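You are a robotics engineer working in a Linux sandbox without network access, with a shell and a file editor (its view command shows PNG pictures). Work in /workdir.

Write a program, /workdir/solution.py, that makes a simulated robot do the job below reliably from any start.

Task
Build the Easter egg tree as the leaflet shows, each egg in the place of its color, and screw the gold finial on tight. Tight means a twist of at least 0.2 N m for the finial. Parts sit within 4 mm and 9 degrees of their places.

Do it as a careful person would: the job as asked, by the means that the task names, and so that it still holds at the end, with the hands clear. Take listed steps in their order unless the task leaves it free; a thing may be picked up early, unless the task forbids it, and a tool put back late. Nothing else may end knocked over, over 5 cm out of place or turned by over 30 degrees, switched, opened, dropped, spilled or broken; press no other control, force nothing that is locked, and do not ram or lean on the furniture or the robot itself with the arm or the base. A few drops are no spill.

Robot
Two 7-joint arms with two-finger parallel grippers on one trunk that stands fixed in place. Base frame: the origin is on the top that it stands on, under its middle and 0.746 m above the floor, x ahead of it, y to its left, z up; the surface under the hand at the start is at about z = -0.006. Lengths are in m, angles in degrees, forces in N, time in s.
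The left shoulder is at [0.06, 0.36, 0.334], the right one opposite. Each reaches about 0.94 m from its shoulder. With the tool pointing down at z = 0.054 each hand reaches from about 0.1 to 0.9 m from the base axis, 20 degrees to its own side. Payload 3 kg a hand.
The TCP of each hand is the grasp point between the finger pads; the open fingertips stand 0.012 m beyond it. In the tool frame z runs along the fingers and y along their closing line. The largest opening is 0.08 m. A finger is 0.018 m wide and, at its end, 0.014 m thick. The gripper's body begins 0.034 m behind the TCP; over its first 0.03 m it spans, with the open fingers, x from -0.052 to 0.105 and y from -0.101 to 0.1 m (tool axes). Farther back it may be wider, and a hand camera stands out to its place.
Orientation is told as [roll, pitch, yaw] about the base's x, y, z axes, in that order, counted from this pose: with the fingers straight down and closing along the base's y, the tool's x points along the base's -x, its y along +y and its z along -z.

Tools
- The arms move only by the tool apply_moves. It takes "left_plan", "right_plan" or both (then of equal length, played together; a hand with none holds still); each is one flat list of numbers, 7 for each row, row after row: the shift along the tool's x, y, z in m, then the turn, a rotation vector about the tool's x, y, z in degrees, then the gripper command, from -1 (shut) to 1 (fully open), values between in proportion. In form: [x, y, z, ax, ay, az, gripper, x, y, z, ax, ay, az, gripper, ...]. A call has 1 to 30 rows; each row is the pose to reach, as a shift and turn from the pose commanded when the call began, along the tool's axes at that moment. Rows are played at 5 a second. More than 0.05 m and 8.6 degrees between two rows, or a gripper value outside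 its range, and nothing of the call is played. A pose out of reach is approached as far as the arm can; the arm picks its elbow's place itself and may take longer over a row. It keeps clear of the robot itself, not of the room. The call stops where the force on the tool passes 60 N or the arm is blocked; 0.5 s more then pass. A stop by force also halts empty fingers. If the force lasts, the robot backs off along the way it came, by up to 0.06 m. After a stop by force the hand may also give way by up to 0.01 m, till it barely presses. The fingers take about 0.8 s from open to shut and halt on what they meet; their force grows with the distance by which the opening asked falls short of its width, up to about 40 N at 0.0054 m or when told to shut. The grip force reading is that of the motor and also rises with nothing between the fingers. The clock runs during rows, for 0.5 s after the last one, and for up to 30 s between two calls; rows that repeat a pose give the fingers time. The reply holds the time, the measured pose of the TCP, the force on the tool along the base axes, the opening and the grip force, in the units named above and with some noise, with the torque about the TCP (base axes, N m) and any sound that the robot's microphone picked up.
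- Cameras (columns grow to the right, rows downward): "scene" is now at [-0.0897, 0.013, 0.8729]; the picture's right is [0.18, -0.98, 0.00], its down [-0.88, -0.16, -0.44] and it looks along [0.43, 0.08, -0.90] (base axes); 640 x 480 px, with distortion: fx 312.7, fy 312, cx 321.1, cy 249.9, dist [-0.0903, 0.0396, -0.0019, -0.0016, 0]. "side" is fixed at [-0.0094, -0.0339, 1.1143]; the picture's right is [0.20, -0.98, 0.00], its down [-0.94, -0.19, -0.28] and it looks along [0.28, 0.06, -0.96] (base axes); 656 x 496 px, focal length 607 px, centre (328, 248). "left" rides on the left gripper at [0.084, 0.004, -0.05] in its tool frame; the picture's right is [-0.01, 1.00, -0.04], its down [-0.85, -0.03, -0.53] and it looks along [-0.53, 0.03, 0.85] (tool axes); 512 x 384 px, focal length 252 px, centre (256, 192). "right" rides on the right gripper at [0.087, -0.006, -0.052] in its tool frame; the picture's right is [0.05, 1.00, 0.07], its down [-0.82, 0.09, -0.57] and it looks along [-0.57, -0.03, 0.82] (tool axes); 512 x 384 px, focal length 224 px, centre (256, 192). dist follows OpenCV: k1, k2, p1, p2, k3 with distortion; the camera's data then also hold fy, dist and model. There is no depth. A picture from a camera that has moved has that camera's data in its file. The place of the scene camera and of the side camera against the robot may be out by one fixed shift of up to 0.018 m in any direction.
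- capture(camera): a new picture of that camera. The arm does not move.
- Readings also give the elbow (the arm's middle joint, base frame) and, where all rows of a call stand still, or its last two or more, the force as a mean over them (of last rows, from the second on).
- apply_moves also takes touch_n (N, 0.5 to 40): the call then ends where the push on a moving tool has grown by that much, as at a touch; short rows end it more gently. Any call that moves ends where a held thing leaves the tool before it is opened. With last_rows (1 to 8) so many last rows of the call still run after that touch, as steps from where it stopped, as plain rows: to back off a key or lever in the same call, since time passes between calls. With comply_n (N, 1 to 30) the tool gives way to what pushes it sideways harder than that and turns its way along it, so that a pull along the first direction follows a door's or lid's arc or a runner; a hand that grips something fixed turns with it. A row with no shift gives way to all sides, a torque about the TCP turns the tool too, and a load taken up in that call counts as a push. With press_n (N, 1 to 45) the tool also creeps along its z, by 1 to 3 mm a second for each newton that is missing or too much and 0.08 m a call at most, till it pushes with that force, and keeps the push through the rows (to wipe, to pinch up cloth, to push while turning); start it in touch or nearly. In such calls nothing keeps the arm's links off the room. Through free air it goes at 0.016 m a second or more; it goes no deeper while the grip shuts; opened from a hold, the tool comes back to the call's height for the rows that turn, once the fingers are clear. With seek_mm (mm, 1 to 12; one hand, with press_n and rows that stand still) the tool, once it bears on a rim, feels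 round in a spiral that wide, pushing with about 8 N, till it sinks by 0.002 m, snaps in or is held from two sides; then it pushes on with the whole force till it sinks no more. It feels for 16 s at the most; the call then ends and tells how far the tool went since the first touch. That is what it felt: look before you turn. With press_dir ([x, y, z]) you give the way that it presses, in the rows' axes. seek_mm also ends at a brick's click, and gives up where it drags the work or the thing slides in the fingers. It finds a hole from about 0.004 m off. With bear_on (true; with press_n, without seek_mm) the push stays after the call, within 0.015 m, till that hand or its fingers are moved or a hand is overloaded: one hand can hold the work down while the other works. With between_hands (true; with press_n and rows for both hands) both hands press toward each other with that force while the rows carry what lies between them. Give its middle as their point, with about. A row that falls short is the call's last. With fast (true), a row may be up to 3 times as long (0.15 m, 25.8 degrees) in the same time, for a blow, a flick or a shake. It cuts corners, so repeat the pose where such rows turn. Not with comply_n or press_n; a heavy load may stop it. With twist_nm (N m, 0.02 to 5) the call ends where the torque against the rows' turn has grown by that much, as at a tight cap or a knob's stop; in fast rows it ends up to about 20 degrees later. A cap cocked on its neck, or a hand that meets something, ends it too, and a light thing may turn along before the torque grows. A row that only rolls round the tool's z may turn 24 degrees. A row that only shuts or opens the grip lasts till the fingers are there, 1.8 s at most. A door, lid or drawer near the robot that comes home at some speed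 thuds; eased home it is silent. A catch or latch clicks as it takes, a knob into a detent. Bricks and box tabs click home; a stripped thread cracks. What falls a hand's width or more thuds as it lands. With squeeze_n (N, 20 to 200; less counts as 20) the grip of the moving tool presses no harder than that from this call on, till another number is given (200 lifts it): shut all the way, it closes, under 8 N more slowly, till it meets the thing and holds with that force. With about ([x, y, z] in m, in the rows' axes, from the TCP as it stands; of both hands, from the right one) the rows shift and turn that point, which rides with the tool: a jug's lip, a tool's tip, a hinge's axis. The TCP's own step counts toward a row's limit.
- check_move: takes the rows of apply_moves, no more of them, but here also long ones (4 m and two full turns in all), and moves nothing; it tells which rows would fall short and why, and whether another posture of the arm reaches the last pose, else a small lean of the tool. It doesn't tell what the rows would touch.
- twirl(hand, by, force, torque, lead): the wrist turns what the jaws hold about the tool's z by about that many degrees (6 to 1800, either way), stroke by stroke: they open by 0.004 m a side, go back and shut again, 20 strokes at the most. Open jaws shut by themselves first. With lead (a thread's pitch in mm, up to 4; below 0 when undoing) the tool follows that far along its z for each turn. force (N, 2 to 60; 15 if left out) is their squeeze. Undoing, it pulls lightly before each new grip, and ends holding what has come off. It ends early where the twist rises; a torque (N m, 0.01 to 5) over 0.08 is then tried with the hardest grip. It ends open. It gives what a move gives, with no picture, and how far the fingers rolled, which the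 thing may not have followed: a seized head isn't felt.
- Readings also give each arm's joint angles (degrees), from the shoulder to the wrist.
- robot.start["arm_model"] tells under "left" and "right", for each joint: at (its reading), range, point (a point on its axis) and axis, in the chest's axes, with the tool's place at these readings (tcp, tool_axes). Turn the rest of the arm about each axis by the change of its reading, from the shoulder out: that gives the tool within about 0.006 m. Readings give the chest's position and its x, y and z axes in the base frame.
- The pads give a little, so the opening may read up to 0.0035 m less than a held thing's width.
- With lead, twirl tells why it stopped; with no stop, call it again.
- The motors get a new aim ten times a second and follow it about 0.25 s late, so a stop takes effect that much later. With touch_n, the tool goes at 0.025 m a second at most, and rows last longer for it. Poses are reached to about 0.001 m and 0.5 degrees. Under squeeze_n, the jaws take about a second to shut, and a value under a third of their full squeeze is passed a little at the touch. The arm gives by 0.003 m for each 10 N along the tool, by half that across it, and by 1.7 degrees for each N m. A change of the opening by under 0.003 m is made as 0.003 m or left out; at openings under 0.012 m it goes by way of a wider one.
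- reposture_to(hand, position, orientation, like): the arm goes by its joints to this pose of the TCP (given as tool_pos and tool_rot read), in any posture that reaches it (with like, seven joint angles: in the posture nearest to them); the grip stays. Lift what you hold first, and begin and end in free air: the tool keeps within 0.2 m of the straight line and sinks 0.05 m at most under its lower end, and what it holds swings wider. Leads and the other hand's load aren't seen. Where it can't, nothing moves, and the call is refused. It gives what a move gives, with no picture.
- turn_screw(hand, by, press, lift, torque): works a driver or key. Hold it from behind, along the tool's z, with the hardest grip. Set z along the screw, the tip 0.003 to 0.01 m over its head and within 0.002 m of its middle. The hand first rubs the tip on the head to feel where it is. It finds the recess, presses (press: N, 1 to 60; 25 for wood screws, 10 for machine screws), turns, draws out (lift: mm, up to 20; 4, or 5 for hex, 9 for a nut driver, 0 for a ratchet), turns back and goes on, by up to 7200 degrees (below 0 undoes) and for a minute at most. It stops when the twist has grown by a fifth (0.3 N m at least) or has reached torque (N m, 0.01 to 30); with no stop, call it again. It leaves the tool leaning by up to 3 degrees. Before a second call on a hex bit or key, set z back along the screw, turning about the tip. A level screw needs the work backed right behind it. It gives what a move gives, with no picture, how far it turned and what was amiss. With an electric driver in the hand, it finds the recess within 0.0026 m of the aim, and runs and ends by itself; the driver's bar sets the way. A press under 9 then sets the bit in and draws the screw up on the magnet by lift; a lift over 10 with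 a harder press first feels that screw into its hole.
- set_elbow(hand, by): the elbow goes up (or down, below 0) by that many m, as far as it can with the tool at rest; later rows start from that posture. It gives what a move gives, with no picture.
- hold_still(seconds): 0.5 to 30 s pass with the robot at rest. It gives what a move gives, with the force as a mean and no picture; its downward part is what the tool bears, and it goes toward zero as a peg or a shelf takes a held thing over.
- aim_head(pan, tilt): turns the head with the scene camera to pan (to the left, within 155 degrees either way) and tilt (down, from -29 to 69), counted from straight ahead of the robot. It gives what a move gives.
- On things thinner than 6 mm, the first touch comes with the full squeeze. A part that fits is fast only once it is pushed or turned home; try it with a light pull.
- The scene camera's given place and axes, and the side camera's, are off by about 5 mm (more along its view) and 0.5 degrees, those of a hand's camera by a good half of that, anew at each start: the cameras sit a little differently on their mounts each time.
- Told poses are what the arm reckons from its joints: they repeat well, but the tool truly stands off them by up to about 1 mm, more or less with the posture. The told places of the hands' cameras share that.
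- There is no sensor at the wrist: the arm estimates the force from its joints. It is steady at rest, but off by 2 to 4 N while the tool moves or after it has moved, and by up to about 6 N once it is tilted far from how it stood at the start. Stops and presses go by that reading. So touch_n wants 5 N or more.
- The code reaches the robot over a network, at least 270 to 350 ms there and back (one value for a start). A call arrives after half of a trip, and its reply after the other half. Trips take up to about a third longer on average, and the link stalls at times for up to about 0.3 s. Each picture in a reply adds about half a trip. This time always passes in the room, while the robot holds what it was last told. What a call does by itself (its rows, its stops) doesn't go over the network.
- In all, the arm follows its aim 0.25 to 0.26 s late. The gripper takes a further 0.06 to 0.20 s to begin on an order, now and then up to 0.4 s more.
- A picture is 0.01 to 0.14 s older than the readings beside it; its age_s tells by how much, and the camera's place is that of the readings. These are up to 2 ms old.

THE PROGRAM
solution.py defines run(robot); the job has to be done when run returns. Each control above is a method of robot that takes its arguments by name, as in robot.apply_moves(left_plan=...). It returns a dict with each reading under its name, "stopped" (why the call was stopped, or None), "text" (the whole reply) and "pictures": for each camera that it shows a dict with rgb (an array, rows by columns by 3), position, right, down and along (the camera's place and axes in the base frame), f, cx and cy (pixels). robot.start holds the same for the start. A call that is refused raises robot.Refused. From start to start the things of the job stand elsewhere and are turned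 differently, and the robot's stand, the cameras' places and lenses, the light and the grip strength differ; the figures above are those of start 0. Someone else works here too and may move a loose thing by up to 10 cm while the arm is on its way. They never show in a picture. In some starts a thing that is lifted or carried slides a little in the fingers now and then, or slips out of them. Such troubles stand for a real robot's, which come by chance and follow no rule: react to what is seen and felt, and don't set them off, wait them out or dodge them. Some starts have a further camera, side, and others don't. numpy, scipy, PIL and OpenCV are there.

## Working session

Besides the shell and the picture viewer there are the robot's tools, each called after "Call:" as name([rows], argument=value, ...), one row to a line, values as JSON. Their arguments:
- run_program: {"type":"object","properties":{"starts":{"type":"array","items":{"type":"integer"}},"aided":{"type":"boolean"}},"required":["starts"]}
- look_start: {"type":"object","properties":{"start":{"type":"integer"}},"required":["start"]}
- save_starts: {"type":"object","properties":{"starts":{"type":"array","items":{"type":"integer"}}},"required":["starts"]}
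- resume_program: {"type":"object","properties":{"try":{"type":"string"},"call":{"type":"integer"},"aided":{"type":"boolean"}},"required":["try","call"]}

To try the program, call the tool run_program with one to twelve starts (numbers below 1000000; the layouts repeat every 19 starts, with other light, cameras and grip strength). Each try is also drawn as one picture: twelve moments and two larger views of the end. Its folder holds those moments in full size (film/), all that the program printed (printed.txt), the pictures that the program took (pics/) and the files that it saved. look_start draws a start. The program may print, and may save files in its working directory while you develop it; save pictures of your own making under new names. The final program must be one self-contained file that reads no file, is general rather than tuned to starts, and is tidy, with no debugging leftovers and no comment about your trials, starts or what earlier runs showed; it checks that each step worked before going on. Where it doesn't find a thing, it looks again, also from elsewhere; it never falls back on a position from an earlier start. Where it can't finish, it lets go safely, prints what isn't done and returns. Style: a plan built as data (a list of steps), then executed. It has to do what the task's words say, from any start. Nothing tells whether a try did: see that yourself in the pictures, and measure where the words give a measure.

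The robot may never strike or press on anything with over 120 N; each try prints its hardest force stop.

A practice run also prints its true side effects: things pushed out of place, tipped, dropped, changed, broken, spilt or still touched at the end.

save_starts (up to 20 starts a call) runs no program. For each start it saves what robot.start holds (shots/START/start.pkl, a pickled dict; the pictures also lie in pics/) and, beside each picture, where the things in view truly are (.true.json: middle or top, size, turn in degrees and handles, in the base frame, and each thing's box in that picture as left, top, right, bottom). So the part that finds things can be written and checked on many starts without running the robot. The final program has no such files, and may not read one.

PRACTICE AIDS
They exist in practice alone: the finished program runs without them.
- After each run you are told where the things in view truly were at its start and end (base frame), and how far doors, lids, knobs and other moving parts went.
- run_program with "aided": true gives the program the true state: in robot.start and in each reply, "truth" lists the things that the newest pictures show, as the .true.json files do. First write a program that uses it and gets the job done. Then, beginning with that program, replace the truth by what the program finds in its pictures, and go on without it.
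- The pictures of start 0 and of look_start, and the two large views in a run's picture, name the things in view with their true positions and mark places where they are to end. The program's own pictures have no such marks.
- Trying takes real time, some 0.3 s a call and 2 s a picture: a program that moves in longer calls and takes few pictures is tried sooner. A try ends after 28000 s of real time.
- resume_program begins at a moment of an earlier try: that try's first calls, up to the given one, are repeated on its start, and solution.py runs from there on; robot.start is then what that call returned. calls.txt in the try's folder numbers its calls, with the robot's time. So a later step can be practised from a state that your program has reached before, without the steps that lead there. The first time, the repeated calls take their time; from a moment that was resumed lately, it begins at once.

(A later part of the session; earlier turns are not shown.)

```bash
cd /workdir && cat src/p5_bench.py src/p4_fit.py
```

```text
# ---------------------------------------------------------------- the bench

WHITE, WOOD, GOLD = np.zeros(2), 0.13 * level(36)[:2], 0.3 * level(46)[:2]


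@dataclass(eq=False)
class Thing:
    name: str
    shape: Shape
    colour: np.ndarray = None
    pose: Pose = None
    state: str = "lost"  # or "loose", "held", "built", "gone"

    @property
    def kind(self):
        return self.shape.kind

    @property
    def upright(self):
        return self.pose.z[2] > 0.95

    def balls(self):
        return placed(self.pose, self.shape.balls)


class Bench:
    """What is known of the work place. The furniture is kept clear of by its distance from the mat."""

    SHEET = np.array([0.42, 0.30])
    TABLE = np.array([(-0.44, -0.61), (0.395, 0.62)])

    def __init__(self, kit, mat):
        self.sheet = mat @ Pose(turn(EY, -60) @ turn(EZ, -90), (0.183, 0, -0.004))
        self.things = []
        self.surveyed = False
        self.lay_out(kit, mat)

    def lay_out(self, kit, mat):
        self.kit, self.mat, self.half_mat = kit, mat, np.array(Kit.MAT) * kit.mm * (0.5, 0.5, 1)
        self.stand = Thing("stand", kit.stand, pose=mat @ Pose(p=35 * kit.mm * EX), state="built")

    def ground(self):
        half = self.half_mat
        plates = [Box((-0.13, side * 0.26, -0.03), (0.14, side * 0.46, 0)) for side in (-1, 1)]
        return Obstacles([Box((-1, -1, -1), (1, 2, -half[2]), self.mat), Box(-half, half * (1, 1, 0), self.mat), *plates])

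    def furniture(self):
        mm, (_, right), (far, _) = self.kit.mm, *self.TABLE
        boxes = [Box(low, high, self.mat) for low, high in (
            ((far, -1, -1), (1, 2, 2)), ((-1, -1, -1), (1, right, 2)),
            ((far - 0.225, -1, 0.645), (1, 2, 2)), ((far - 0.095, -1, 0.545), (1, 2, 2)))]
        doubt = 0 if self.surveyed else 0.02
        wide, high = self.SHEET * (0.5, 1) + (2 * doubt, 0)
        boxes.append(Box((-wide, -0.004, -0.12), (wide, high, doubt), self.sheet))
        rim = [(-wide, 0, -0.003), (-wide, high, -0.003), (wide, high, -0.003), (wide, 0, -0.003)]
        balls = [placed(self.sheet, chain(a, b, 0.005, 0.01)) for a, b in zip(rim, rim[1:])]
        holders = [chain((-85, y, 6), (145, y, 6), 6, 7) for y in (205, 287)]
        holders += [(-115, y, 5, 6) for y in (-105, -35, 35, 105)]
        holders += [(x, y, 6, 4.5) for x in (23, 102) for y in (-182, -246, -310, -374)]
        return Obstacles(boxes, balls + [placed(self.mat, np.vstack(holders) * mm)])

    def having(self, *states):
        return [thing for thing in [self.stand, *self.things] if thing.state in states]

    def balls(self, without=()):
        return np.vstack([NO_BALLS] + [thing.balls() for thing in self.having("loose", "built") if thing not in without])

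    def obstacles(self, without=(), ground=True):
        found = self.furniture() + Obstacles(balls=[self.balls(without)]) + (self.ground() if ground else Obstacles())
        if not self.surveyed:
            found += Obstacles(balls=[swollen(self.stand.balls(), 0.02)])
        if not self.surveyed or self.having("lost"):
            found += Obstacles([Box((-1, -1, -1), (1, 1, 0.05), self.mat)])
        return found

    def floor(self, points):
        """The height of the mat or the table under each point."""
        half = self.half_mat
        return self.mat.p[2] - half[2] * (np.abs(self.mat.local(points)[..., :2]) > half[:2]).any(-1)

    def move_tree(self, stand_pose):
        change = stand_pose @ self.stand.pose.inv
        for thing in self.having("built"):
            thing.pose = change @ thing.pose


# ---------------------------------------------------------------- telling what the pictures show

class Finder:
    """Finds and measures things in pictures, and keeps the bench's record up to date."""

    SURE = 0.38  # the support from which a thing counts as seen

    def __init__(self, bench, robot_balls):
        self.bench, self.robot_balls = bench, robot_balls

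    def hiders(self, without=()):
        return np.vstack([self.robot_balls, self.bench.balls(without)])

    def views_of(self, point, pictures, without=(), count=4):
        """The nearest of the pictures that have a point in plain view."""
        hiders, point = self.hiders(without), point[None]
        clear = [picture for picture in pictures
                 if picture.sees(picture.project(point))[0] and not hidden_by(hiders, picture.pose.p, point)[0]]
        return sorted(clear, key=lambda picture: length(picture.pose.p - point[0]))[:count]

    def fit(self, thing, pictures, spread, guess=None, pivot=None):
        return fit(thing.shape, guess or thing.pose, pictures, spread, thing.colour, self.hiders([thing]), pivot)

    def measure_mat(self, pictures):
        """Gives the kit its size, and the mat and the stand their places; tells whether that worked."""
        bench = self.bench
        colour = np.median(tint(blend(pictures, lattice(bench.mat, (-0.12, -0.35), (0.12, 0.35), 0.01))[0]), axis=(0, 1))
        best, kit = Fit(bench.mat), bench.kit
        for scale in (0.96, 0.92, 1.0, 1.04, 0.88):
            found = best
            for spread in leeway((12, 12, 6), (0, 0, 1), 0.02), leeway(3, (0, 0, 0.4), 0.006):
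                found = fit(Kit(scale).mat, found.pose, pictures, spread, colour)
                scale *= found.stretch
            if found.support > best.support:
                best, kit = found, Kit(scale)
        bench.lay_out(kit, best.pose)
        stand = self.fit(bench.stand, pictures, leeway((4, 4, 2), 0))
        bench.mat.p[2], bench.stand.pose = stand.pose.p[2], stand.pose
        return min(best.support, stand.support) > self.SURE

    def read_leaflet(self, pictures):
        """From the view from above: for each branch, its heading and the colours at its two ends. None if unread."""
        sheet, cell, drawn_at, shrink = self.bench.sheet, 0.8 * MM, np.array([0.103, 0.047]), 0.284 * MM
        low = drawn_at - (0.13, 0.06)
        colours, _ = blend(self.views_of(sheet((*drawn_at, 0)), pictures, count=5), lattice(sheet, low, 2 * drawn_at - low, cell))
        colours = cv2.GaussianBlur(colours, (0, 0), 1.5)
        tints, cells = tint(colours / np.percentile(colours, 80)), np.indices(colours.shape[:2]).transpose(1, 2, 0)
        vivid = np.minimum(length(tints), 0.15)

        def shown(image, offsets):
            return np.array([resample(image, (cells + offset[:2] * shrink / cell)[..., ::-1], cv2.INTER_LINEAR,
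                                      cv2.BORDER_CONSTANT) for offset in offsets])

        between = np.vstack([circle(4, phase) for phase in (0.35, 0.5, 0.65)])
        disc = shown(colours.mean(-1), between * 88).mean(0) - shown(colours.mean(-1), between * 68).mean(0)
        middle = np.unravel_index(np.argmax(disc), disc.shape)
        if disc[middle] < 0.3 * np.percentile(colours, 80):
            return None
        self.bench.sheet = sheet.shifted(sheet.x * (low[0] + middle[0] * cell - drawn_at[0]))
        layouts = [[first + 90 * (k % 2) for k in range(len(Kit.PEG_RADII))] for first in (0, 90)]
        dots = [[end * radius * level(yaw) for radius, yaw in zip(Kit.PEG_RADII, yaws) for end in (1, -1)] for yaws in layouts]
        clearness = [shown(vivid, offsets)[:, middle[0], middle[1]] for offsets in dots]
        best = int(np.argmax(np.mean(clearness, axis=1)))
        if clearness[best].min() < 0.05:
            return None
        return list(zip(layouts[best], shown(tints, dots[best])[:, middle[0], middle[1]].reshape(-1, 2, 2)))

    def round_spots(self, pictures, height):
        """(centre, pictures of it, tint) for each round outline that no known thing accounts for."""
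        bench, radius = self.bench, self.bench.kit.bead.radius
        centres = lattice(bench.mat, *bench.TABLE, 2.5 * MM)
        centres[..., 2] = bench.floor(centres) + height * bench.kit.mm
        score = roundness(pictures, centres, radius)
        peaks = (score == cv2.dilate(score, np.ones((13, 13)))) & (score > 0.15)
        found = centres[peaks][np.argsort(-score[peaks])]
        found = found[(Obstacles(balls=[bench.balls()]).gap(found) > 0.4 * radius) & (box_gap(bench.furniture().boxes, found) > -0.015)]
        views = [self.views_of(centre, pictures) for centre in found[:60]]
        return [(centre, seen, ball_colour(seen, centre, radius)) for centre, seen in zip(found, views) if seen]

    def recognise(self, shape, centre, views, colour, without=()):
        """The way of standing or lying in which a round shape fits best at a spot."""
        hiders = self.hiders(without)

        def lying(yaw, lean):
            guess = Pose(turn(EZ, yaw) @ turn(EY, lean), centre) @ Pose(p=-shape.waist * EZ)
            return fit(shape, guess, views, leeway((3, 3, 2), (10, 10, 20)), colour, hiders)

        standing = fit(shape, Pose(p=centre - shape.waist * EZ), views, leeway((3, 3, 2.5), 0), colour, hiders)
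        best = max((lying(yaw, 95) for yaw in range(0, 180 if shape.kind == "bead" else 360, 45)), key=Fit.evidence)
        best = max([best] + [lying(heading(best.pose.z) + flip, 60) for flip in (0, 180)], key=Fit.evidence)
        if abs(best.pose.z[2]) > 0.8 and standing.evidence() > 0.6 * best.evidence():
            return standing
        return max(standing, best, key=Fit.evidence)

    def find_branches(self, spots, pictures):
        """A branch shows as white round ends and a white round middle."""
        ends = [centre for centre, _, colour in spots if length(colour) < 0.06]
        for thing in [thing for thing in self.bench.having("lost") if thing.kind == "branch"]:
            radius, fits = thing.shape.peg[0], []
            for a, b in itertools.combinations(ends, 2):
                middles = [middle for middle, span in (((a + b) / 2, 2), (a, 1), (b, 1)) if abs(length(b - a) - span * radius) < 8 * MM]
                for middle in middles:
                    guess, views = Pose(turn(EZ, heading(b - a)), middle), self.views_of(middle, pictures, count=5)
                    bar = guess(np.linspace(-radius * EX, radius * EX, 16))
                    if views and np.mean(length(tint(blend(views, bar)[0])) < 0.05) > 0.7:
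                        fits += [self.fit(thing, views, leeway((3, 3, 5), (6, 3, 2)), guess @ Pose(turn(EX, roll)), guess)
                                 for roll in (0, 180)]
            found = max(fits, key=Fit.evidence, default=None)
            if found and found.support > self.SURE + 0.1:
                thing.pose, thing.state = found.pose, "loose"

    def find_round_things(self, spots):
        things = [thing for thing in self.bench.things if thing.kind != "branch"]
        lost = [thing for thing in things if thing.state == "lost"]
        taken, wanted = Obstacles(balls=[self.bench.balls()]), list(lost)
        merits, fits, furniture = np.zeros((len(lost), len(spots))), {}, self.bench.furniture().boxes
        for k, (centre, views, colour) in enumerate(spots):
            alike = [thing for thing in things if hue_gap(thing.colour, colour) < 28 and length(colour) > 0.3 * length(thing.colour)]
            if not set(alike) & set(wanted) or taken.gap(centre[None])[0] < 6 * MM:
                continue
            fits[k] = {shape: self.recognise(shape, centre, views, colour) for shape in {thing.shape for thing in alike}}
            shape, best = max(fits[k].items(), key=lambda pair: pair[1].evidence())
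            in_furniture = (box_gap(furniture, best.pose(shape.balls[:, :3])) - shape.balls[:, 3]).min() < -6 * MM
            if best.support > self.SURE and best.evidence() > 12 and not in_furniture:
                taken += Obstacles(balls=[placed(best.pose, shape.balls)])
                match = next((thing for thing in wanted if thing in alike and thing.shape is shape), None)
                wanted = [thing for thing in wanted if thing is not match]
                evidence = np.array([fits[k][thing.shape].evidence() if thing in alike else 0 for thing in lost])
                merits[:, k] = evidence * (evidence > 0.6 * best.evidence()) * evidence / best.evidence()
        for row, k in zip(*linear_sum_assignment(-merits)):
            if merits[row, k] > 0:
                thing, found = lost[row], fits[k][lost[row].shape]
                thing.pose = found.pose
                if found.evidence() > 25 and np.sum(found.by_view > self.SURE) > 1:
                    thing.state, thing.colour = "loose", spots[k][2]

    def find_lost(self, pictures, heights=(16,)):
        """Looks for all lost things in these pictures, their middles so many mm above the floor."""
        for height in heights:
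            if self.bench.having("lost"):
                spots = self.round_spots(pictures, height)
                self.find_branches(spots, pictures)
                self.find_round_things(spots)
        return not self.bench.having("lost")

    def look_again(self, thing, picture):
        """Measures a loose thing anew; it is lost if the picture does not show it. Tells whether it is still there."""
        degrees = 1 if thing.kind == "branch" else 0 if thing.upright else (0.7, 0.7, 3)
        found = self.fit(thing, [picture], leeway((3, 3, 0.8), degrees))
        if found.support > self.SURE:
            thing.pose = found.pose
        else:
            thing.state = "lost"
        return thing.state == "loose"

    def check_neighbours(self, thing, picture):
        """Notices when things near this one are no longer where they were."""
        for other in self.bench.having("loose"):
            if other is not thing and length(other.pose.p - picture.pose.p) < 0.25 and self.views_of(other.pose.p, [picture], [other]):
                found = self.fit(other, [picture], leeway(2, 1))
                if found.count > 40 and found.support < 0.25:
                    other.state = "lost"

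    def in_hand(self, thing, picture, tool):
        """Measures how a thing sits in the fingers, and blanks it out of the picture. Tells whether it was made out."""
        pivot = Pose(tool.R, tool.p if thing.kind == "branch" else thing.pose(thing.shape.waist * EZ))
        colour = None if thing.kind == "branch" else thing.colour
        found = fit(thing.shape, thing.pose, [picture], leeway((1, 0.3, 0.7), (0.4, 0.7, 0.4)), colour, pivot=pivot)
        degrees, pitches = (2, 7, 2), (-42, -21, 0, 21, 42)
        if thing.kind == "branch":
            degrees, pitches = (1, 4, 0.5), (-26, -16, -6, 0, 6, 16)
        elif thing.kind != "bead" and angle_between(thing.pose.z, picture.pose.p - pivot.p) < 25:
            degrees, pitches = 0.5, (0,)  # seen from its tip, it shows nothing of how it is turned
        guesses = [thing.pose.turned_about(pivot.p, turn(tool.y, pitch)).shifted(tool.R @ (x, 0, z) * MM)
                   for pitch in pitches for x, z in ((0, 0), (5, 0), (-5, 0), (0, 5))]
        guesses.append(tool @ squared(thing.shape, tool.inv @ thing.pose))
        fits = [fit(thing.shape, guess, [picture], leeway((2.5, 0.4, 2.5), degrees), colour, pivot=pivot) for guess in guesses]
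        better = [slid for slid in fits if slid.support - found.support > 0.05 + min(slid.pose.angle_to(thing.pose), 24) / 200]
        found = max(better, key=Fit.evidence, default=found)
        if found.support > self.SURE:
            thing.pose = found.pose
        for _, piece in thing.shape.pieces:
            points = thing.pose(piece)
            picture.cover(points[picture.pose.local(points)[:, 2] > 0.01])
        return found.support > self.SURE

# ---------------------------------------------------------------- fitting a shape to pictures

def tint(rgb):
    """A colour without its brightness: a point in a plane, with grey at the origin. White is 1 in rgb."""
    return rgb @ np.array([[1, 0], [-0.5, 0.866], [-0.5, -0.866]], np.float32) / (rgb.sum(-1, keepdims=True) + 0.08)


def likeness(tints, colour):
    """How well tints agree with a colour, which shade deepens and light bleaches."""
    depth = np.clip(tints @ unit(colour), 0.7 * length(colour), 2.5 * length(colour))
    return np.exp(-0.5 * ((tints - depth[..., None] * unit(colour)) ** 2).sum(-1) / (0.05 + 0.25 * depth) ** 2)


def hue_gap(a, b):
    return abs(wrap(heading(a) - heading(b)))


def colour_name(colour):
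    hues = {"pink": -20, "yellow": 50, "green": 135, "blue": -150, "purple": -85}
    return min(hues, key=lambda name: hue_gap(colour, level(hues[name])))


def ball_colour(pictures, centre, radius):
    """The tint that the pictures show on a ball."""
    disc, found = np.vstack([circle(12) * radius * share for share in (0.3, 0.55, 0.75)]), [np.zeros((1, 3))]
    for picture in pictures:
        uv = picture.project(Pose(swing(EZ, centre - picture.pose.p), centre)(disc))
        found.append((picture.sample(uv) / picture.white)[picture.sees(uv)])
    return np.median(tint(np.vstack(found)), axis=0)


def hidden_by(balls, eye, points):
    """Which points lie behind any of the balls."""
    if not len(balls) or not len(points):
        return np.zeros(len(points), bool)
    offsets, radii = balls[:, :3] - eye, balls[:, 3]
    along = unit(points - eye) @ offsets.T
    crossed = (offsets ** 2).sum(1) - along ** 2 < radii ** 2
    return (crossed & (along > 0) & (along < length(points - eye)[:, None])).any(1)


class Traces:
    """The edges that the pictures show across a shape's expected edges, within so many pixels."""

    def __init__(self, shape, pose, pictures, reach, colour, hiders):
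        steps, rows = np.arange(-np.ceil(reach) - 2, np.ceil(reach) + 2.1, 0.5), []
        for k, picture in enumerate(pictures):
            points, uv, normals, sorts = shape.edges(picture, pose)
            clear = ~hidden_by(hiders, picture.pose.p, pose(points))
            points, uv, normals = points[clear], uv[clear], normals[clear]
            across = uv[:, None] + steps[:, None] * normals[:, None]
            colours = sum(picture.sample(across + aside * normals[:, None, ::-1] * [1, -1]) for aside in (-1, 0, 1))
            local = picture.pose.local(pose(points))
            planes = np.c_[normals, -(normals * local[:, :2]).sum(1) / local[:, 2]] @ picture.pose.R.T * picture.f / local[:, 2:]
            rows.append((points, planes, colours / 3 / picture.white, np.full(len(uv), k), sorts[clear]))
        self.points, self.planes, colours, self.view, self.sorts = (np.concatenate(part) for part in zip(*rows))
        self.places = pose(self.points)
        slope = length(colours[:, 2:] - colours[:, :-2])
        before, here, after = slope[:, 2:-4], slope[:, 3:-3], slope[:, 4:-2]
        self.offsets = steps[4:-4] + np.clip(0.25 * (after - before) / np.maximum(2 * here - before - after, 1e-9), -0.25, 0.25)
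        contrast = here / (0.15 + colours[:, 4:-4].mean(-1))
        self.merits = contrast ** 2 / (contrast ** 2 + 0.08 ** 2) * (here >= before) * (here > after)
        paleness = colours.min(-1)
        self.merits *= (paleness[:, 5:-3] - paleness[:, 3:-5]) * self.sorts[:, None] >= 0
        if colour is not None:
            outline = self.sorts == OUTLINE
            alike = likeness(tint(colours[outline]), colour)
            self.merits[outline] *= np.minimum(1, 0.3 + alike[:, :-8]) * (1 - 0.35 * alike[:, 8:])

    def moved(self, places):
        """How many pixels each edge moves outward when its point goes to a new place."""
        return ((places - self.places) * self.planes).sum(1)

    def pulls(self, places, blur):
        """For each edge, how many pixels off the pictures have it, and how sure that is."""
        misses = self.offsets - self.moved(places)[:, None]
        weights = self.merits ** 2 * np.exp(-0.5 * (misses / blur[:, None]) ** 2)
        total = weights.sum(1)
        return (weights * misses).sum(1) / (total + 1e-9), total / (total + 0.1)

    def agreement(self, places):
        misses = self.offsets - self.moved(places)[:, None]
        return (self.merits * np.exp(-0.5 * (misses / 0.7) ** 2)).max(1, initial=0)


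@dataclass
class Fit:
    pose: Pose
    support: float = 0.0  # the share of the shape's edges that the pictures bear out
    by_view: np.ndarray = None
    count: int = 0
    stretch: float = 1.0

    def evidence(self):
        return self.count * (self.support - 0.3)


def leeway(shift, degrees, stretch=0.0):
    """How far a shape may be off: in mm along the three axes, in degrees about them, and in size."""
    return np.r_[np.broadcast_to(shift, 3) * MM, np.radians(np.broadcast_to(degrees, 3)), stretch] + 1e-9


def fit(shape, guess, pictures, spread, colour=None, hiders=NO_BALLS, pivot=None):
    """Moves a shape till its edges lie on those in the pictures; the spread is along and about the pivot's axes."""
    pivot = pivot or Pose(p=guess.p)
    change, pose, blur_share = np.zeros(7), guess, 1.0

    def effects(traces):
        levers = pose(traces.points) - pivot(change[:3])
        return np.c_[traces.planes @ pivot.R, np.cross(levers, traces.planes) @ pivot.R,
                     (traces.points @ pose.R.T * traces.planes).sum(1)] * spread

    traces = Traces(shape, pose, pictures, 2, colour, hiders) if pictures else None
    for last in (False, False, False, True):
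        if traces is None or len(traces.points) < 12:
            return Fit(guess, by_view=np.full(len(pictures), np.nan))
        widest = np.percentile(length(effects(traces)), 90) * blur_share
        traces = Traces(shape, pose, pictures, np.clip(2.2 * widest, 2, 30), colour, hiders)
        for _ in range(5):
            jacobian = effects(traces)
            blur = np.clip(length(jacobian) * blur_share, 0.5, 14)
            misses, sure = traces.pulls(pose(traces.points * (1 + change[6])), blur)
            weighted = jacobian.T * (sure / (4 * blur ** 2))
            change += spread * np.linalg.solve(weighted @ jacobian + np.eye(7), weighted @ misses - change / spread)
            pose = pivot.nudged(change) @ pivot.inv @ guess
            blur_share *= 0.6 if last else 0.84
    agreement = traces.agreement(pose(traces.points * (1 + change[6])))
    counts = np.bincount(traces.view, minlength=len(pictures))
    by_view = np.bincount(traces.view, agreement, len(pictures)) / np.where(counts < 10, np.nan, counts)
    return Fit(pose, agreement.sum() / max(len(agreement), 12), by_view, len(agreement), 1 + change[6])
```

```bash
cd /workdir && cat dev/v.py; cat dev/st.py; cat dev/debug.py; python -m dev.v 039_start62 63 64 70 71
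```

```text
from dev.st import *
S=shots(sys.argv[1]); ims=[np.array(S[int(k)]['data']['rgb']) for k in sys.argv[2:]]
while len(ims)%2: ims.append(ims[-1]*0)
cv2.imwrite('/tmp/a.png',np.vstack([np.hstack(ims[k:k+2]) for k in range(0,len(ims),2)])[...,::-1])
"""load a saved Builder state offline"""
import pickle,time,glob,sys,os
for f in sorted(glob.glob('/workdir/src/p*.py')): exec(compile(open(f).read(),f,'exec'))
np.set_printoptions(suppress=True,linewidth=200,precision=3)
def load_state(path):
    class U(pickle.Unpickler):
        def persistent_load(s,n): return eval(n,globals())
    B=U(open('/workdir/runs/'+path,'rb')).load()
    for a in B.arms: a.failures=getattr(a,'failures',[])
    return B
def shots(run): return pickle.load(open('/workdir/runs/%s/shots.pkl'%run,'rb'))['shots']
class Rb: pass
def shot(B,s):
    rb=Rb(); B.eyes.robot=rb; rb.capture=lambda camera:{'pictures':{camera:s['data']}}
    a=B.arms[SIDES.index(s['cam'])]; a.width=s['width']; p=B.eyes.capture(a); p.truth=s['truth']; p.tool=a.tool; return p

# ---- development wrapper
import builtins,traceback
_run=run; _print=builtins.print; SPY=[None]; BUILD=[None]
import sys
def print(*a):
    _print(*a); log('PRINT',*a)
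    if sys.exc_info()[0] not in (None,Trouble): log('BUG',traceback.format_exc()); _print('BUG',traceback.format_exc())
def _f(v,k=1000,n=1): return np.round(np.asarray(v)*k,n).tolist()
def true_of(t):
    if t.pose is None or not SPY[0].truth: return ''
    c=t.pose((0,0,(t.shape.top-t.shape.foot)/2)); U=[u for u in SPY[0].truth if t.kind in u['name'] and (t.kind in('bead','stand') or u['name'].split()[0]==t.name.split()[0])]
    if not U: return ''
    u=min(U,key=lambda u:length(c-u['centre'])); return 'ERR %s tilt %.0f/%s'%(_f(c-u['centre']),angle_between(t.pose.z,EZ),u['tilt'])+(' yaw %.1f/%s'%(heading(t.pose.x),u['yaw']) if t.kind=='branch' else '')
def hook(cls,name,after,before=None):
    old=getattr(cls,name)
    def new(s,*a,**k):
        t0=time.time(); b=before and before(s,*a,**k); r=old(s,*a,**k); after(s,a,k,r,time.time()-t0,b); return r
    setattr(cls,name,new)
def state(B):
    tag=SPY[0].n
    keep=[(o,o.robot) for o in [B,B.eyes,*B.arms]]
    for o,_ in keep: o.robot=None
    import types
    class P(pickle.Pickler):
        def persistent_id(s,o):
            if isinstance(o,(type,types.FunctionType)) and getattr(o,'__module__',None)==Builder.__module__: return o.__qualname__
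    try: P(open('state_%d.pkl'%tag,'wb')).dump(B)
    except Exception as e: log('no state',e)
    for o,r in keep: o.robot=r
def load_state(path):
    class U(pickle.Unpickler):
        def persistent_load(s,n): return eval(n,globals())
    return U(open(path,'rb')).load()
def _step(s,step):
    BUILD[0]=s; SPY[0].tag=step.text; log('==== STEP',step.text,'call',SPY[0].n); state(s)
hook(Builder,'attempt',lambda s,a,k,r,t,b:log('==== done' if r else '==== FAILED',a[0].text,'%.0fs'%t,true_of(a[0].thing) if a[0].thing else ''),_step)
hook(Builder,'prepare',lambda s,a,k,r,t,b:[log('scale',s.bench.kit.scale,'stand',_f(s.bench.stand.pose.p),heading(s.bench.mat.x),'%.0fs'%t)]+[log('  ',x.name,x.state,x.pose and _f(x.pose.p),true_of(x)) for x in s.bench.things])
hook(Finder,'fit',lambda s,a,k,r,t,b:(len(a)<4 or r.support>0.3) and len(a[1]) and log('    fit',a[0].name,'sup %.2f n %d'%(r.support,r.count),'d',_f(r.pose.p-b.p),'%.1f'%r.pose.angle_to(b)),lambda s,*a,**k:a[3] if len(a)>3 else a[0].pose)
hook(Finder,'in_hand',lambda s,a,k,r,t,b:log('    in hand',r,'sup %.2f/%.2f'%(LAST[0].support,max(f.support for f in LAST[1:])),'d',_f((a[0].pose.p-b.p)@a[2].R),_f(rotvec(a[0].pose.R@b.R.T)@a[2].R,57.3),true_of(a[0]),'%.1fs'%t),lambda s,*a:LAST.clear() or a[0].pose)
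hook(Finder,'find_lost',lambda s,a,k,r,t,b:log('  find_lost',r,'%.1fs'%t,[(x.name,x.state,x.pose and _f(x.pose.p),true_of(x)) for x in b][:3]),lambda s,*a:s.bench.having('lost'))
hook(Planner,'to_take',lambda s,a,k,r,t,b:log('  to_take',a[0].name,'ghost' if len(a)>2 else '',r and (round(float(r[0]),2),r[1].arm.side,_f(r[1].path[-1].p),'tilt %.0f'%np.degrees(np.arcsin(r[1].path[-1].x[2]))),'%.1fs'%t))
hook(Handler,'approach',lambda s,a,k,r,t,b:log('  seat',_f(r[1].p),'goal',_f(a[0].pose.p)))
hook(Builder,'sits',lambda s,a,k,r,t,b:log('  sits',a[0].thing.name,r))
LAST=[None]; _fit=fit
def fit(*a,**k):
    LAST.append(_fit(*a,**k)); del LAST[:-60]; return LAST[-1]
def patch_state(B):
    for a in B.arms: a.trail=getattr(a,'trail',[]); a.failures=getattr(a,'failures',[]); a.hand=Hand(a.told_mount,a.side); a.linkage.owners=np.concatenate([np.full(len(balls), link) for link, balls in a.linkage.bulk])
Builder.TRIES=4
RESUME=None
def run(robot):
    robot=SPY[0]=Spy(robot); t0=time.time()
    try:
        if RESUME:
            B=load_state(RESUME); robot.n=int(RESUME.split('_')[-1][:-4])
            for o in [B,B.eyes,*B.arms]: o.robot=robot
            patch_state(B)
            B.plan,full=[s for s in B.plan],B.plan
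            for step in full:
                if not step.done and not B.attempt(step) and step.action not in (Builder.clear_ground,Builder.set_egg): break
            B.finish()
        else: _run(robot)
        B=BUILD[0]
        if B and robot.truth:
            robot.capture(camera='scene')
            for s in B.plan:
                if s.thing: log('FINAL',s.text,s.thing.state,true_of(s.thing))
    except Exception: log(traceback.format_exc()); raise
    finally:
        pickle.dump(dict(start=robot.start,shots=robot.shots),open('shots.pkl','wb')); import resource; print('wall %.0f robot %.0f calls %d rss %d'%(time.time()-t0,robot.wall,robot.n,resource.getrusage(0).ru_maxrss/1000))
```

View /tmp/a.png

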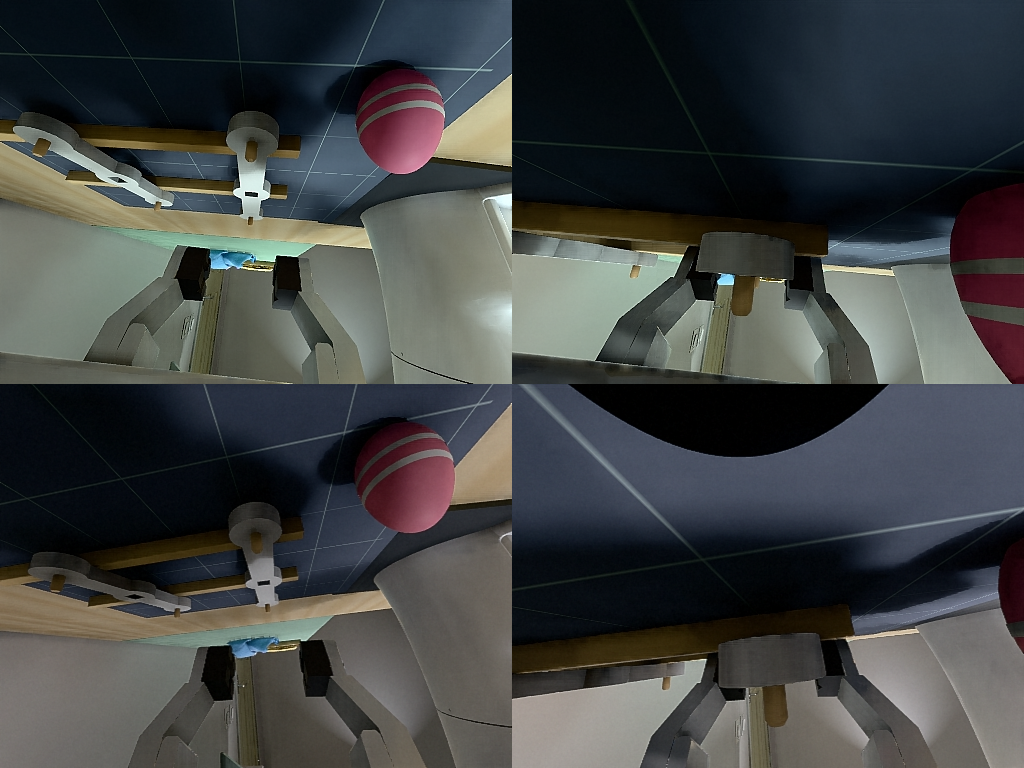

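```bash
cd /workdir && grep -H "to_take.*branch.*tilt -[34]" runs/03[4-9]*/log.txt | cut -c1-140 | awk -F: '{print $1": "$2}' | head -40; cat src/p3_shapes.py
```

```text
runs/035_start4/log.txt:   to_take shortest branch  (3.17, 'left', [404.6, 360.1, 21.5], 'tilt -30') 0.2s
runs/035_start4/log.txt:   to_take long branch  (8.83, 'right', [302.3, 81.3, 97.2], 'tilt -30') 0.2s
runs/035_start5/log.txt:   to_take short branch  (5.42, 'right', [267.6, 268.6, 27.5], 'tilt -30') 0.2s
runs/035_start5/log.txt:   to_take shortest branch  (6.23, 'left', [363.8, 327.4, 27.8], 'tilt -30') 0.1s
runs/035_start7/log.txt:   to_take shortest branch  (3.55, 'left', [414.3, 243.5, 24.2], 'tilt -30') 0.1s
runs/036_start21/log.txt:   to_take short branch  (5.65, 'right', [279.4, 252.9, 32.1], 'tilt -30') 0.6s
runs/036_start23/log.txt:   to_take shortest branch  (3.25, 'left', [403.9, 360.2, 20.5], 'tilt -30') 0.1s
runs/036_start24/log.txt:   to_take short branch  (5.09, 'right', [267.3, 268.9, 27.4], 'tilt -30') 0.2s
runs/036_start24/log.txt:   to_take shortest branch  (6.28, 'left', [363.4, 327.9, 27.7], 'tilt -30') 0.2s
runs/037_start23/log.txt:   to_take shortest branch  (3.22, 'left', [403.9, 360.1, 20.9], 'tilt -30') 0.1s
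runs/037_start39/log.txt:   to_take short branch  (5.4, 'left', [346.0, 328.1, 23.1], 'tilt -30') 0.4s
runs/037_start42/log.txt:   to_take shortest branch  (3.2, 'left', [403.6, 359.5, 20.6], 'tilt -30') 0.1s
runs/038_start43/log.txt:   to_take short branch  (5.45, 'right', [267.1, 269.7, 26.6], 'tilt -30') 0.2s
runs/038_start44/log.txt:   to_take shortest branch  (2.9, 'left', [375.5, 318.2, 23.9], 'tilt -30') 0.1s
runs/038_start45/log.txt:   to_take shortest branch  (2.97, 'left', [413.6, 244.3, 24.3], 'tilt -30') 0.2s
runs/038_start46/log.txt:   to_take short branch  (6.09, 'left', [306.1, 324.8, 23.1], 'tilt -30') 0.2s
runs/038_start61/log.txt:   to_take shortest branch  (3.19, 'left', [403.5, 360.3, 20.2], 'tilt -30') 0.2s
runs/038_start61/log.txt:   to_take long branch  (9.27, 'right', [302.3, 83.5, 99.3], 'tilt -30') 0.3s
runs/039_start62/log.txt:   to_take short branch  (6.33, 'right', [267.3, 268.0, 25.6], 'tilt -30') 0.2s
runs/039_start62/log.txt:   to_take short branch  (7.79, 'left', [267.1, 268.0, 25.9], 'tilt -31') 0.2s
runs/039_start62/log.txt:   to_take short branch  (8.86, 'right', [267.3, 267.9, 25.7], 'tilt -30') 0.1s
runs/039_start62/log.txt:   to_take short branch  (10.34, 'left', [267.3, 268.0, 25.8], 'tilt -30') 0.2s

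# ---------------------------------------------------------------- the kit's shapes

def circle(count, phase=0.0):
    angles = (np.arange(count) + phase) * 2 * np.pi / count
    return np.stack([np.cos(angles), np.sin(angles), np.zeros(count)], 1)


def lathe(profile, at=(0, 0, 0), count=48):
    """Points on a round body, from (radius, height) pairs."""
    return np.vstack([circle(count) * radius + height * EZ for radius, height in profile]) + at


def rounded(profile, count=30):
    profile = np.array(profile, float)
    run = np.r_[0, np.cumsum(length(np.diff(profile, axis=0)))]
    return CubicSpline(run, profile)(np.linspace(0, run[-1], count))


OUTLINE, PALE, DARK = 0, 1, -1


def ring_mark(radius, height, normal, sense, beyond, count):
    """A circular edge on a surface with this (outward, upward) normal: rows of point, direction, normal and what lies beyond."""
    around = circle(count)
    return np.c_[around * radius + height * EZ, sense * np.cross(EZ, around), unit(around * normal[0] + normal[1] * EZ),
                 np.full(count, beyond)]


def square_mark(half, height, facing):
    """The rim of a square hole."""
    return np.array([[*((out + along * share) * half + height * EZ), *(-facing * along), *(facing * EZ), DARK]
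                     for out, along in zip(circle(4), circle(4, 1)) for share in np.linspace(-0.6, 0.6, 4)])


def ball_ring(radius, height, size, count, at=(0, 0, 0)):
    return np.c_[circle(count) * radius + height * EZ + at, np.full(count, size)]


class Shape:
    """A rigid form: convex pieces in layers from back to front, edges on its surface, and balls that fill it."""

    def __init__(self, kind, layers, marks, balls, unit_length, peg=(0, 0, 0)):
        self.kind = kind
        self.pieces = [(rank, piece * unit_length) for rank, layer in enumerate(layers) for piece in layer]
        self.marks = np.vstack([np.zeros((0, 10)), *marks]) * np.repeat([unit_length, 1], [3, 7])
        self.balls = np.vstack([NO_BALLS, *balls]) * unit_length
        self.skin = np.vstack([piece for _, piece in self.pieces])
        self.reach, self.radius, self.top = self.skin.max(0)
        self.foot = -self.skin[:, 2].min()
        self.waist = self.skin[self.skin[:, 1] > 0.99 * self.radius, 2].mean()
        self.peg = np.array(peg) * unit_length

    def depth_below(self, R):
        """How far the shape reaches under its origin when it is turned like this."""
        return -(self.skin @ R[2]).min()

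    def edges(self, picture, pose, spacing=2.5):
        """The edges in view: points on the shape, their pixels, outward normals there, and their sorts."""
        seen = picture.pose.inv @ pose
        hulls = [(rank, Hull(piece, seen, picture)) for rank, piece in self.pieces]
        hulls = [(rank, hull) for rank, hull in hulls if len(hull.corners) > 2]
        groups = [(rank, hull, *hull.spread(spacing), OUTLINE) for rank, hull in hulls]
        points, along, normals, sorts = np.split(self.marks, [3, 6, 9], axis=1)
        facing = (unit(seen.inv.p - points) * normals).sum(1) > 0.3
        step = unit(picture.project(pose(points + 1e-4 * along)) - picture.project(pose(points)))
        groups.append((0.5, None, points[facing], step[facing, ::-1] * [-1, 1], sorts[facing, 0]))
        found = []
        for rank, own, points, normals, sorts in groups:
            uv = picture.project(pose(points))
            keep = picture.sees(uv)
            for other_rank, other in hulls:
                if other is not own and other_rank >= rank:
                    keep &= other.outside(uv) > 1.0
            found.append(np.c_[points, uv, normals, np.full(len(uv), sorts)][keep])
        found = np.vstack(found)
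        return found[:, :3], found[:, 3:5], found[:, 5:7], found[:, 7]


def squared(shape, hold):
    """A shape's pose in the tool's axes, once the fingers have pressed it straight and to their middle."""
    axis = hold.x if shape.kind == "branch" else hold.z
    turned = Pose(swing(axis, axis * (1, 0, 1))) @ hold
    return Pose(turned.R, turned.p * (1, 0, 1))


class Hull:
    """The outline of a convex piece in a picture."""

    def __init__(self, piece, seen, picture):
        local = seen(piece)
        ahead = local[:, 2] > 0.015
        uv = picture.centre + picture.f * local[ahead, :2] / local[ahead, 2:]
        order = cv2.convexHull(uv.astype(np.float32), returnPoints=False).ravel() if len(uv) > 2 else []
        self.points, self.depths, self.corners = piece[ahead][order], local[ahead, 2][order], uv[order]
        self.sides = np.roll(self.corners, -1, 0) - self.corners
        self.normals = unit(self.sides[:, ::-1] * [1, -1])

    def outside(self, uv):
        return (uv @ self.normals.T - (self.corners * self.normals).sum(1)).max(1)

    def spread(self, spacing):
        lengths = length(self.sides)
        run = np.cumsum(lengths)
        at = np.arange(spacing / 2, run[-1], max(spacing, run[-1] / 600))
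        side = np.searchsorted(run, at)
        after = (side + 1) % len(run)
        rest = (run[side] - at) / lengths[side]
        weights = np.stack([rest / self.depths[side], (1 - rest) / self.depths[after]])[..., None]
        return (weights[0] * self.points[side] + weights[1] * self.points[after]) / weights.sum(0), self.normals[side]


class Kit:
    """The parts' forms, drawn in mm, at the size that the kit is found to have."""

    MAT = (331.5, 822.4, 8)
    PEG_RADII = (126.7, 103.9, 76.55, 56.25)
    COLLAR, PITCH, POST, STUD, BAR, PEG = 48, 38, 198, 208, 10, 10
    EGG = ((10.3, -16), (13.9, -10), (15.6, -4), (15.9, 2), (15.2, 9), (12.4, 17), (8.7, 23), (3.5, 27.4), (0, 28.6))
    BEAD = ((9.3, -14), (13.5, -8), (15.3, 0), (13.5, 8), (9.3, 14))
    FINIAL = ((15, 8.3), (14, 15), (10.6, 21), (6.5, 25), (0, 28.5))

    def __init__(self, scale):
        self.scale, self.mm = scale, scale * MM
        corner = np.array(self.MAT[:2]) / 2
        sheet = [(x, y, 0) for x in np.linspace(-1, 1, 15) * corner[0] for y in np.linspace(-1, 1, 35) * corner[1]]
        self.mat = Shape("mat", [[np.array(sheet)]], [], [], self.mm)
        self.stand = self.draw_stand()
        self.branches = [self.draw_branch(radius) for radius in self.PEG_RADII]
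        egg = rounded(self.EGG)
        stripes = [ring_mark(np.interp(z, *egg.T[::-1]), z, (1, z / 35), sense, PALE, 30)
                   for z, sense in ((-1, -1), (1.8, 1), (7, -1), (9.8, 1))]
        self.egg = Shape("egg", [[lathe(egg)]], stripes + [ring_mark(3.3, -16, (0, -1), 1, DARK, 12)],
                         [[(0, 0, -1, 15.6), (0, 0, 6, 15.3), (0, 0, 16, 12.3)]], self.mm)
        self.bead = Shape("bead", [[lathe(rounded(self.BEAD))]],
                          [ring_mark(6.55, 14 * up, (0, up), -up, DARK, 24) for up in (-1, 1)], [[(0, 0, 0, 15.5)]], self.mm)
        self.finial = Shape("finial", [[lathe([(12.1, -18), (15, -14), *rounded(self.FINIAL, 18)])]],
                            [ring_mark(4.9, -18, (0, -1), 1, DARK, 14)], [[(0, 0, -5, 15.5), (0, 0, 4, 15), (0, 0, 12, 14.8)]], self.mm)

    def draw_stand(self):
        section = np.array([out * 4.95 + np.cross(EZ, out) * aside for out in circle(4) for aside in (-4, 4)])
        post = [section + height * EZ for height in np.linspace(self.COLLAR, self.POST - 4, 12)]
        layers = [[lathe([(78.1, 0), (78.1, 15.5), (70.9, 23.4)], count=96)], [lathe([(16.8, 34), (16.8, self.COLLAR)])],
                  [np.vstack(post + [0.78 * section + self.POST * EZ])],
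                  [lathe([(3.85, self.POST), (3.85, self.STUD - 1.2), (2.85, self.STUD)])]]
        balls = [ball_ring(radius, height, 12, int(radius * 0.55)) for radius, height in ((67, 11), (53, 15), (38, 18), (23, 21))]
        balls += [chain((0, 0, 20), (0, 0, 33), 18), chain((0, 0, 50), (0, 0, 202), 6.6)]
        return Shape("stand", layers, [], balls, self.mm)

    def draw_branch(self, radius):
        top, ends = self.BAR / 2, [(-radius, 0, 0), (radius, 0, 0)]
        bar = np.array(list(itertools.product(np.linspace(-radius, radius, 25), (-9.1, 9.1), (-top, top))))
        discs = [lathe([(size, -top), (size, top)], at) for size, at in zip((14.1, 14.1, 16.1), [*ends, (0, 0, 0)])]
        pegs = [lathe([(3, top), (3, top + self.PEG - 1.5), (2.1, top + self.PEG)], at, 24) for at in ends]
        balls = [chain((-radius, aside, 0), (radius, aside, 0), 6, 7) for aside in (-3.7, 3.7)]
        balls += [ball_ring(size, 0, 6, 9, at) for size, at in zip((8.6, 8.6, 10), [*ends, (0, 0, 0)])]
        balls += [chain(at + 7 * EZ, at + 12 * EZ, 3.4) for at in ends]
        holes = [square_mark(5.4, up * top, up) for up in (-1, 1)]
        return Shape("branch", [[bar, *discs], pegs], holes, balls, self.mm, peg=(radius, 0, top))
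```

```bash
cd /workdir && cat src/p6_eyes.py; sed -n 445,538p runs/039_start62/log.txt | grep -E "to_take|fit short|PRINT" | cut -c1-150
```

```text
# ---------------------------------------------------------------- looking

def cheapest(options, *judges, near_enough=0.6):
    """The best (cost, result) among (cost, details...) options. Each judge in turn gives a further (cost, result) or None."""
    queue = sorted((cost, k, 0, None) for k, (cost, *_) in enumerate(options))
    while queue and np.isfinite(queue[0][0]):
        cost, k, stage, result = heapq.heappop(queue)
        if stage == len(judges):
            return cost + near_enough, result
        verdict = judges[stage](*options[k][1:])
        if verdict:
            heapq.heappush(queue, (cost + verdict[0] - near_enough * (stage + 1 == len(judges)), k, stage + 1, verdict[1]))
    return None


class Eyes:
    """Brings the cameras to where they see what is needed."""

    SIGHT = unit((0, -0.17, 1))
    SHEET_VIEWS = (  # the point on the sheet, distance, yaw, slope, roll
        ((-0.06, 0.17), 0.24, -35, 42, 0), ((0, 0.16), 0.34, 0, 50, -65), ((0.1, 0.08), 0.19, 10, 50, 0),
        ((0.04, 0.19), 0.2, 35, 35, 0), ((0, 0.16), 0.3, 0, 50, 65))
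    SWEEP = ((-0.24, 0.1), (-0.16, 0.27), (-0.12, 0.42), (0.12, 0.42), (0.16, 0.27), (0.08, 0.12))  # on one side of the mat
    OUTSKIRTS = ((-0.35, 0.15), (-0.28, 0.54), (0, 0.54), (0.3, 0.5), (0.32, 0.28))

    def __init__(self, robot, arms):
        self.robot, self.arms = robot, arms
        self.bench = self.finder = None
        self.whites = {}

    def capture(self, arm):
        data = self.robot.capture(camera=arm.side)["pictures"][arm.side]
        tool = told_camera(data) @ arm.told_mount.inv
        picture = Picture(data, tool @ arm.mount, arm.side)
        picture.white = self.whites.get(arm.side, picture.white)
        arm.tool = tool
        for box in Hand.fingers(arm.width) + arm.hand.body[:1]:
            picture.cover(tool(box.corners))
        return picture

    def aiming(self, arm, point, distance, yaw, slope, roll=0.0):
        """The tool's pose from which its camera has a point well in view."""
        sight = arm.mount.R @ self.SIGHT
        R = tool_axes(yaw, slope - np.degrees(np.arcsin(sight[2]))) @ turn(sight, roll)
        return Pose(R, point - R @ (arm.mount.p + distance * sight))

    def view_from(self, point, options):
        """Goes to the best of these (cost, arm, pose) vantages and gives a list of the picture from there; empty if there is none."""
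        obstacles = self.bench.obstacles()

        def judge(arm, pose):
            if arm.hand_gaps(*stacked([pose]), obstacles, arm.width, arm.load).min() < 0.015:
                return None
            eye = pose(arm.mount.p)
            line = np.linspace(eye, point + 0.04 * unit(eye - point), 12)
            hidden = (obstacles + arm.robot_obstacles()).gap(line).min() < 0.008
            found = arm.posture_for([pose], obstacles)
            return found and (found[0] + 3 * hidden, (arm, pose, found[1]))

        for _ in range(3):
            best = cheapest(options, judge)
            if best is None:
                break
            arm, pose, q = best[1]
            try:
                arm.travel(q)
                return [self.capture(arm)]
            except Trouble as trouble:
                print("Looking from elsewhere:", trouble)
                options = [option for option in options if option[1] is not arm or option[2].angle_to(pose) > 25]
        return []

    def look_at(self, point, distance, slope=65, yaw=None, arms=None):
        """A picture of a point, about so far off and so steeply down, and along yaw if that is given."""
        options = []
        for arm in arms or self.arms:
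            aside = 0.8 * max(0.0, -arm.sign * point[1] / 0.2) + 0.3 * arm.parked
            for turned, steeper, farther in itertools.product(range(-180, 180, 20), (0, -15, 15, 30), (0, 0.06, 0.14)):
                cost = aside + abs(steeper) / 25 + farther * 12 + (abs(turned) / 400 if yaw is None else abs(turned) / 20)
                options.append((cost, arm, self.aiming(arm, point, distance + farther, (yaw or 0) + turned, slope + steeper)))
        return self.view_from(point, options)

    def find_mat(self):
        kit = Kit(0.96)
        for pan, tilt in (None, None), (0, 62), (15, 55), (-15, 55):
            if pan is not None:
                self.robot.aim_head(pan=pan, tilt=tilt)
            data = self.robot.capture(camera="scene")["pictures"]["scene"]
            mat, contrast = locate_mat(Picture(data, told_camera(data), "scene"), np.array(Kit.MAT[:2]) * kit.mm)
            if contrast > 0.05:
                self.bench = Bench(kit, mat)
                self.finder = Finder(self.bench, swollen(fixed_parts(self.arms), -0.01))
                for arm in self.arms:
                    arm.surroundings = self.bench.obstacles
                return
        raise Trouble("the mat is not in sight")

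    def sheet_pictures(self, arm):
        sheet, pictures = self.bench.sheet, []
        for at, distance, yaw, slope, roll in self.SHEET_VIEWS:
            point = sheet((*at, 0))
            options = [(4 * (1 - share) + steeper / 20 + farther * 15, arm,
                        self.aiming(arm, point, distance + farther, heading(-sheet.z) + share * yaw, slope + steeper, share * roll))
                       for share in (1, 0.8, 0.6) for steeper in (0, 8, 16) for farther in (0, 0.04, 0.08)]
            pictures += self.view_from(point, options)
        return pictures

    def sweep(self, arm, spots, distance=0.3):
        return [picture for x, y in spots for picture in self.look_at(self.bench.mat((x, arm.sign * y, 0)), distance, 70, arms=[arm])]

    def round_tree(self, arm, height, distance, slope, yaws):
        point, ahead = self.bench.stand.pose(height * EZ), heading(self.bench.mat.x)
        return [picture for yaw in yaws for picture in self.look_at(point, distance, slope, ahead - arm.sign * yaw, [arm])]

    def survey(self):
        """Looks over the bench, learns how the hand cameras sit, and measures the kit. Gives the pictures."""
        self.find_mat()
        bench, pictures = self.bench, []
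        for distance in 0.3, 0.24:
            for arm in self.arms[::-1]:
                pictures += self.sweep(arm, self.SWEEP, distance) + self.sheet_pictures(arm)
                pictures += self.round_tree(arm, 0.16, 0.16, 45, (20, 70))
            corrections, doubts, bench.sheet = calibrate(pictures, bench.sheet, bench.SHEET)
            if max(doubts.values()) < 0.3 * MM:
                break
        else:
            raise Trouble("the hand cameras do not see enough of the leaflet")
        paper = lattice(bench.sheet, (-0.17, 0.02), (0.17, 0.28), 6 * MM)
        for arm in self.arms:
            own = [picture for picture in pictures if picture.name == arm.side]
            arm.mount, self.whites[arm.side] = arm.mount.nudged(corrections[arm.side]), paper_white(own, paper)
            for picture in own:
                picture.pose, picture.white = picture.pose.nudged(corrections[arm.side]), self.whites[arm.side]
        if not self.finder.measure_mat(pictures):
            pictures += [picture for arm in self.arms for picture in self.sweep(arm, self.SWEEP, 0.22)]
            if not self.finder.measure_mat(pictures):
                raise Trouble("the stand is not found on the mat")
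        return pictures

    def read_leaflet(self, pictures):
        for yaw in 0, 30, -30, None:
            layout = self.finder.read_leaflet(pictures)
            if layout:
                self.bench.surveyed = True
                return layout
            if yaw is not None:
                pictures = self.look_at(self.bench.sheet((0.1, 0.05, 0)), 0.2, 55, heading(-self.bench.sheet.z) + yaw)
        raise Trouble("the leaflet cannot be read")

    def further_looks(self):
        """Lists of new pictures: of where lost things were last seen or glimpsed, and of ever more of the bench."""
        sweeps = [lambda arm: self.sweep(arm, self.SWEEP, 0.25), lambda arm: self.sweep(arm, self.OUTSKIRTS),
                  lambda arm: self.round_tree(arm, 0.02, 0.28, 40, (0, 50, 100))]
        sweeps, visited = list(itertools.product(sweeps, sorted(self.arms, key=lambda arm: arm.parked))), []
        while True:
            hints = [np.r_[thing.pose.p[:2], self.bench.mat.p[2]] for thing in self.bench.having("lost") if thing.pose]
            hints = [hint for hint in hints if all(length(hint - other) > 0.02 for other in visited)]
            if hints and len(visited) < 8:
                visited.append(hints[0])
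                for yaws in (-40, 40), (-120, 120):
                    yield [picture for yaw in yaws for picture in self.look_at(hints[0], 0.26, 70, yaw)]
            elif sweeps:
                sweep, arm = sweeps.pop(0)
                yield sweep(arm)
            else:
                return

    def search(self):
        """Looks on till all lost things are found. What stays unseen is given up."""
        pictures = []
        if self.bench.having("lost"):
            for more in self.further_looks():
                pictures += more
                if pictures and self.finder.find_lost(pictures, (16, 28, 42)):
                    return
        for thing in self.bench.having("lost"):
            print(f"A {thing.name} is nowhere to be seen.")
            thing.state = "gone"
    fit short branch sup 0.85 n 309 d [-0.0, 0.0, 0.6] 2.5
    fit short branch sup 0.84 n 307 d [-0.0, 0.0, 0.5] 2.9
    fit short branch sup 0.85 n 309 d [1.1, 1.4, 0.6] 2.6
    fit short branch sup 0.84 n 307 d [1.1, 1.4, 0.5] 3.0
    fit short branch sup 0.85 n 309 d [1.1, 1.4, 0.6] 2.8
    fit short branch sup 0.84 n 307 d [1.1, 1.4, 0.5] 3.2
  to_take short branch  (8.86, 'right', [267.3, 267.9, 25.7], 'tilt -30') 0.1s
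    fit shortest branch sup 0.73 n 168 d [0.8, 0.7, 0.3] 0.2
    fit short branch sup 0.73 n 159 d [0.8, 1.6, -0.1] 1.3
    fit shortest branch sup 0.57 n 58 d [0.6, 0.3, 0.1] 0.2
    fit short branch sup 0.30 n 101 d [3.8, 0.7, -0.0] 1.4
PRINT To thread on the short branch: the short branch is not where it was.
    fit short branch sup 0.85 n 311 d [-0.0, 0.2, 0.7] 2.5
    fit short branch sup 0.84 n 307 d [-0.1, 0.2, 0.6] 3.0
    fit short branch sup 0.85 n 311 d [1.1, 1.6, 0.7] 2.6
    fit short branch sup 0.84 n 307 d [1.1, 1.5, 0.6] 3.0
    fit short branch sup 0.85 n 312 d [1.1, 1.6, 0.7] 2.8
    fit short branch sup 0.84 n 307 d [1.0, 1.5, 0.6] 3.2
  to_take short branch  (10.34, 'left', [267.3, 268.0, 25.8], 'tilt -30') 0.2s
    fit shortest branch sup 0.65 n 158 d [-0.2, 1.4, 0.1] 0.2
    fit short branch sup 0.73 n 160 d [-0.0, 2.0, -0.3] 1.4
    fit shortest branch sup 0.61 n 82 d [0.1, 0.8, 0.0] 0.2
    fit short branch sup 0.28 n 133 d [4.7, -1.0, 0.4] 0.6
PRINT To thread on the short branch: the short branch is not where it was.
PRINT Not done: thread on the short branch; thread a bead on the short branch; thread on the shortest branch; thread a bead on the shortest branch; sc
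PRINT wall 466 robot 382 calls 302 rss 406
```

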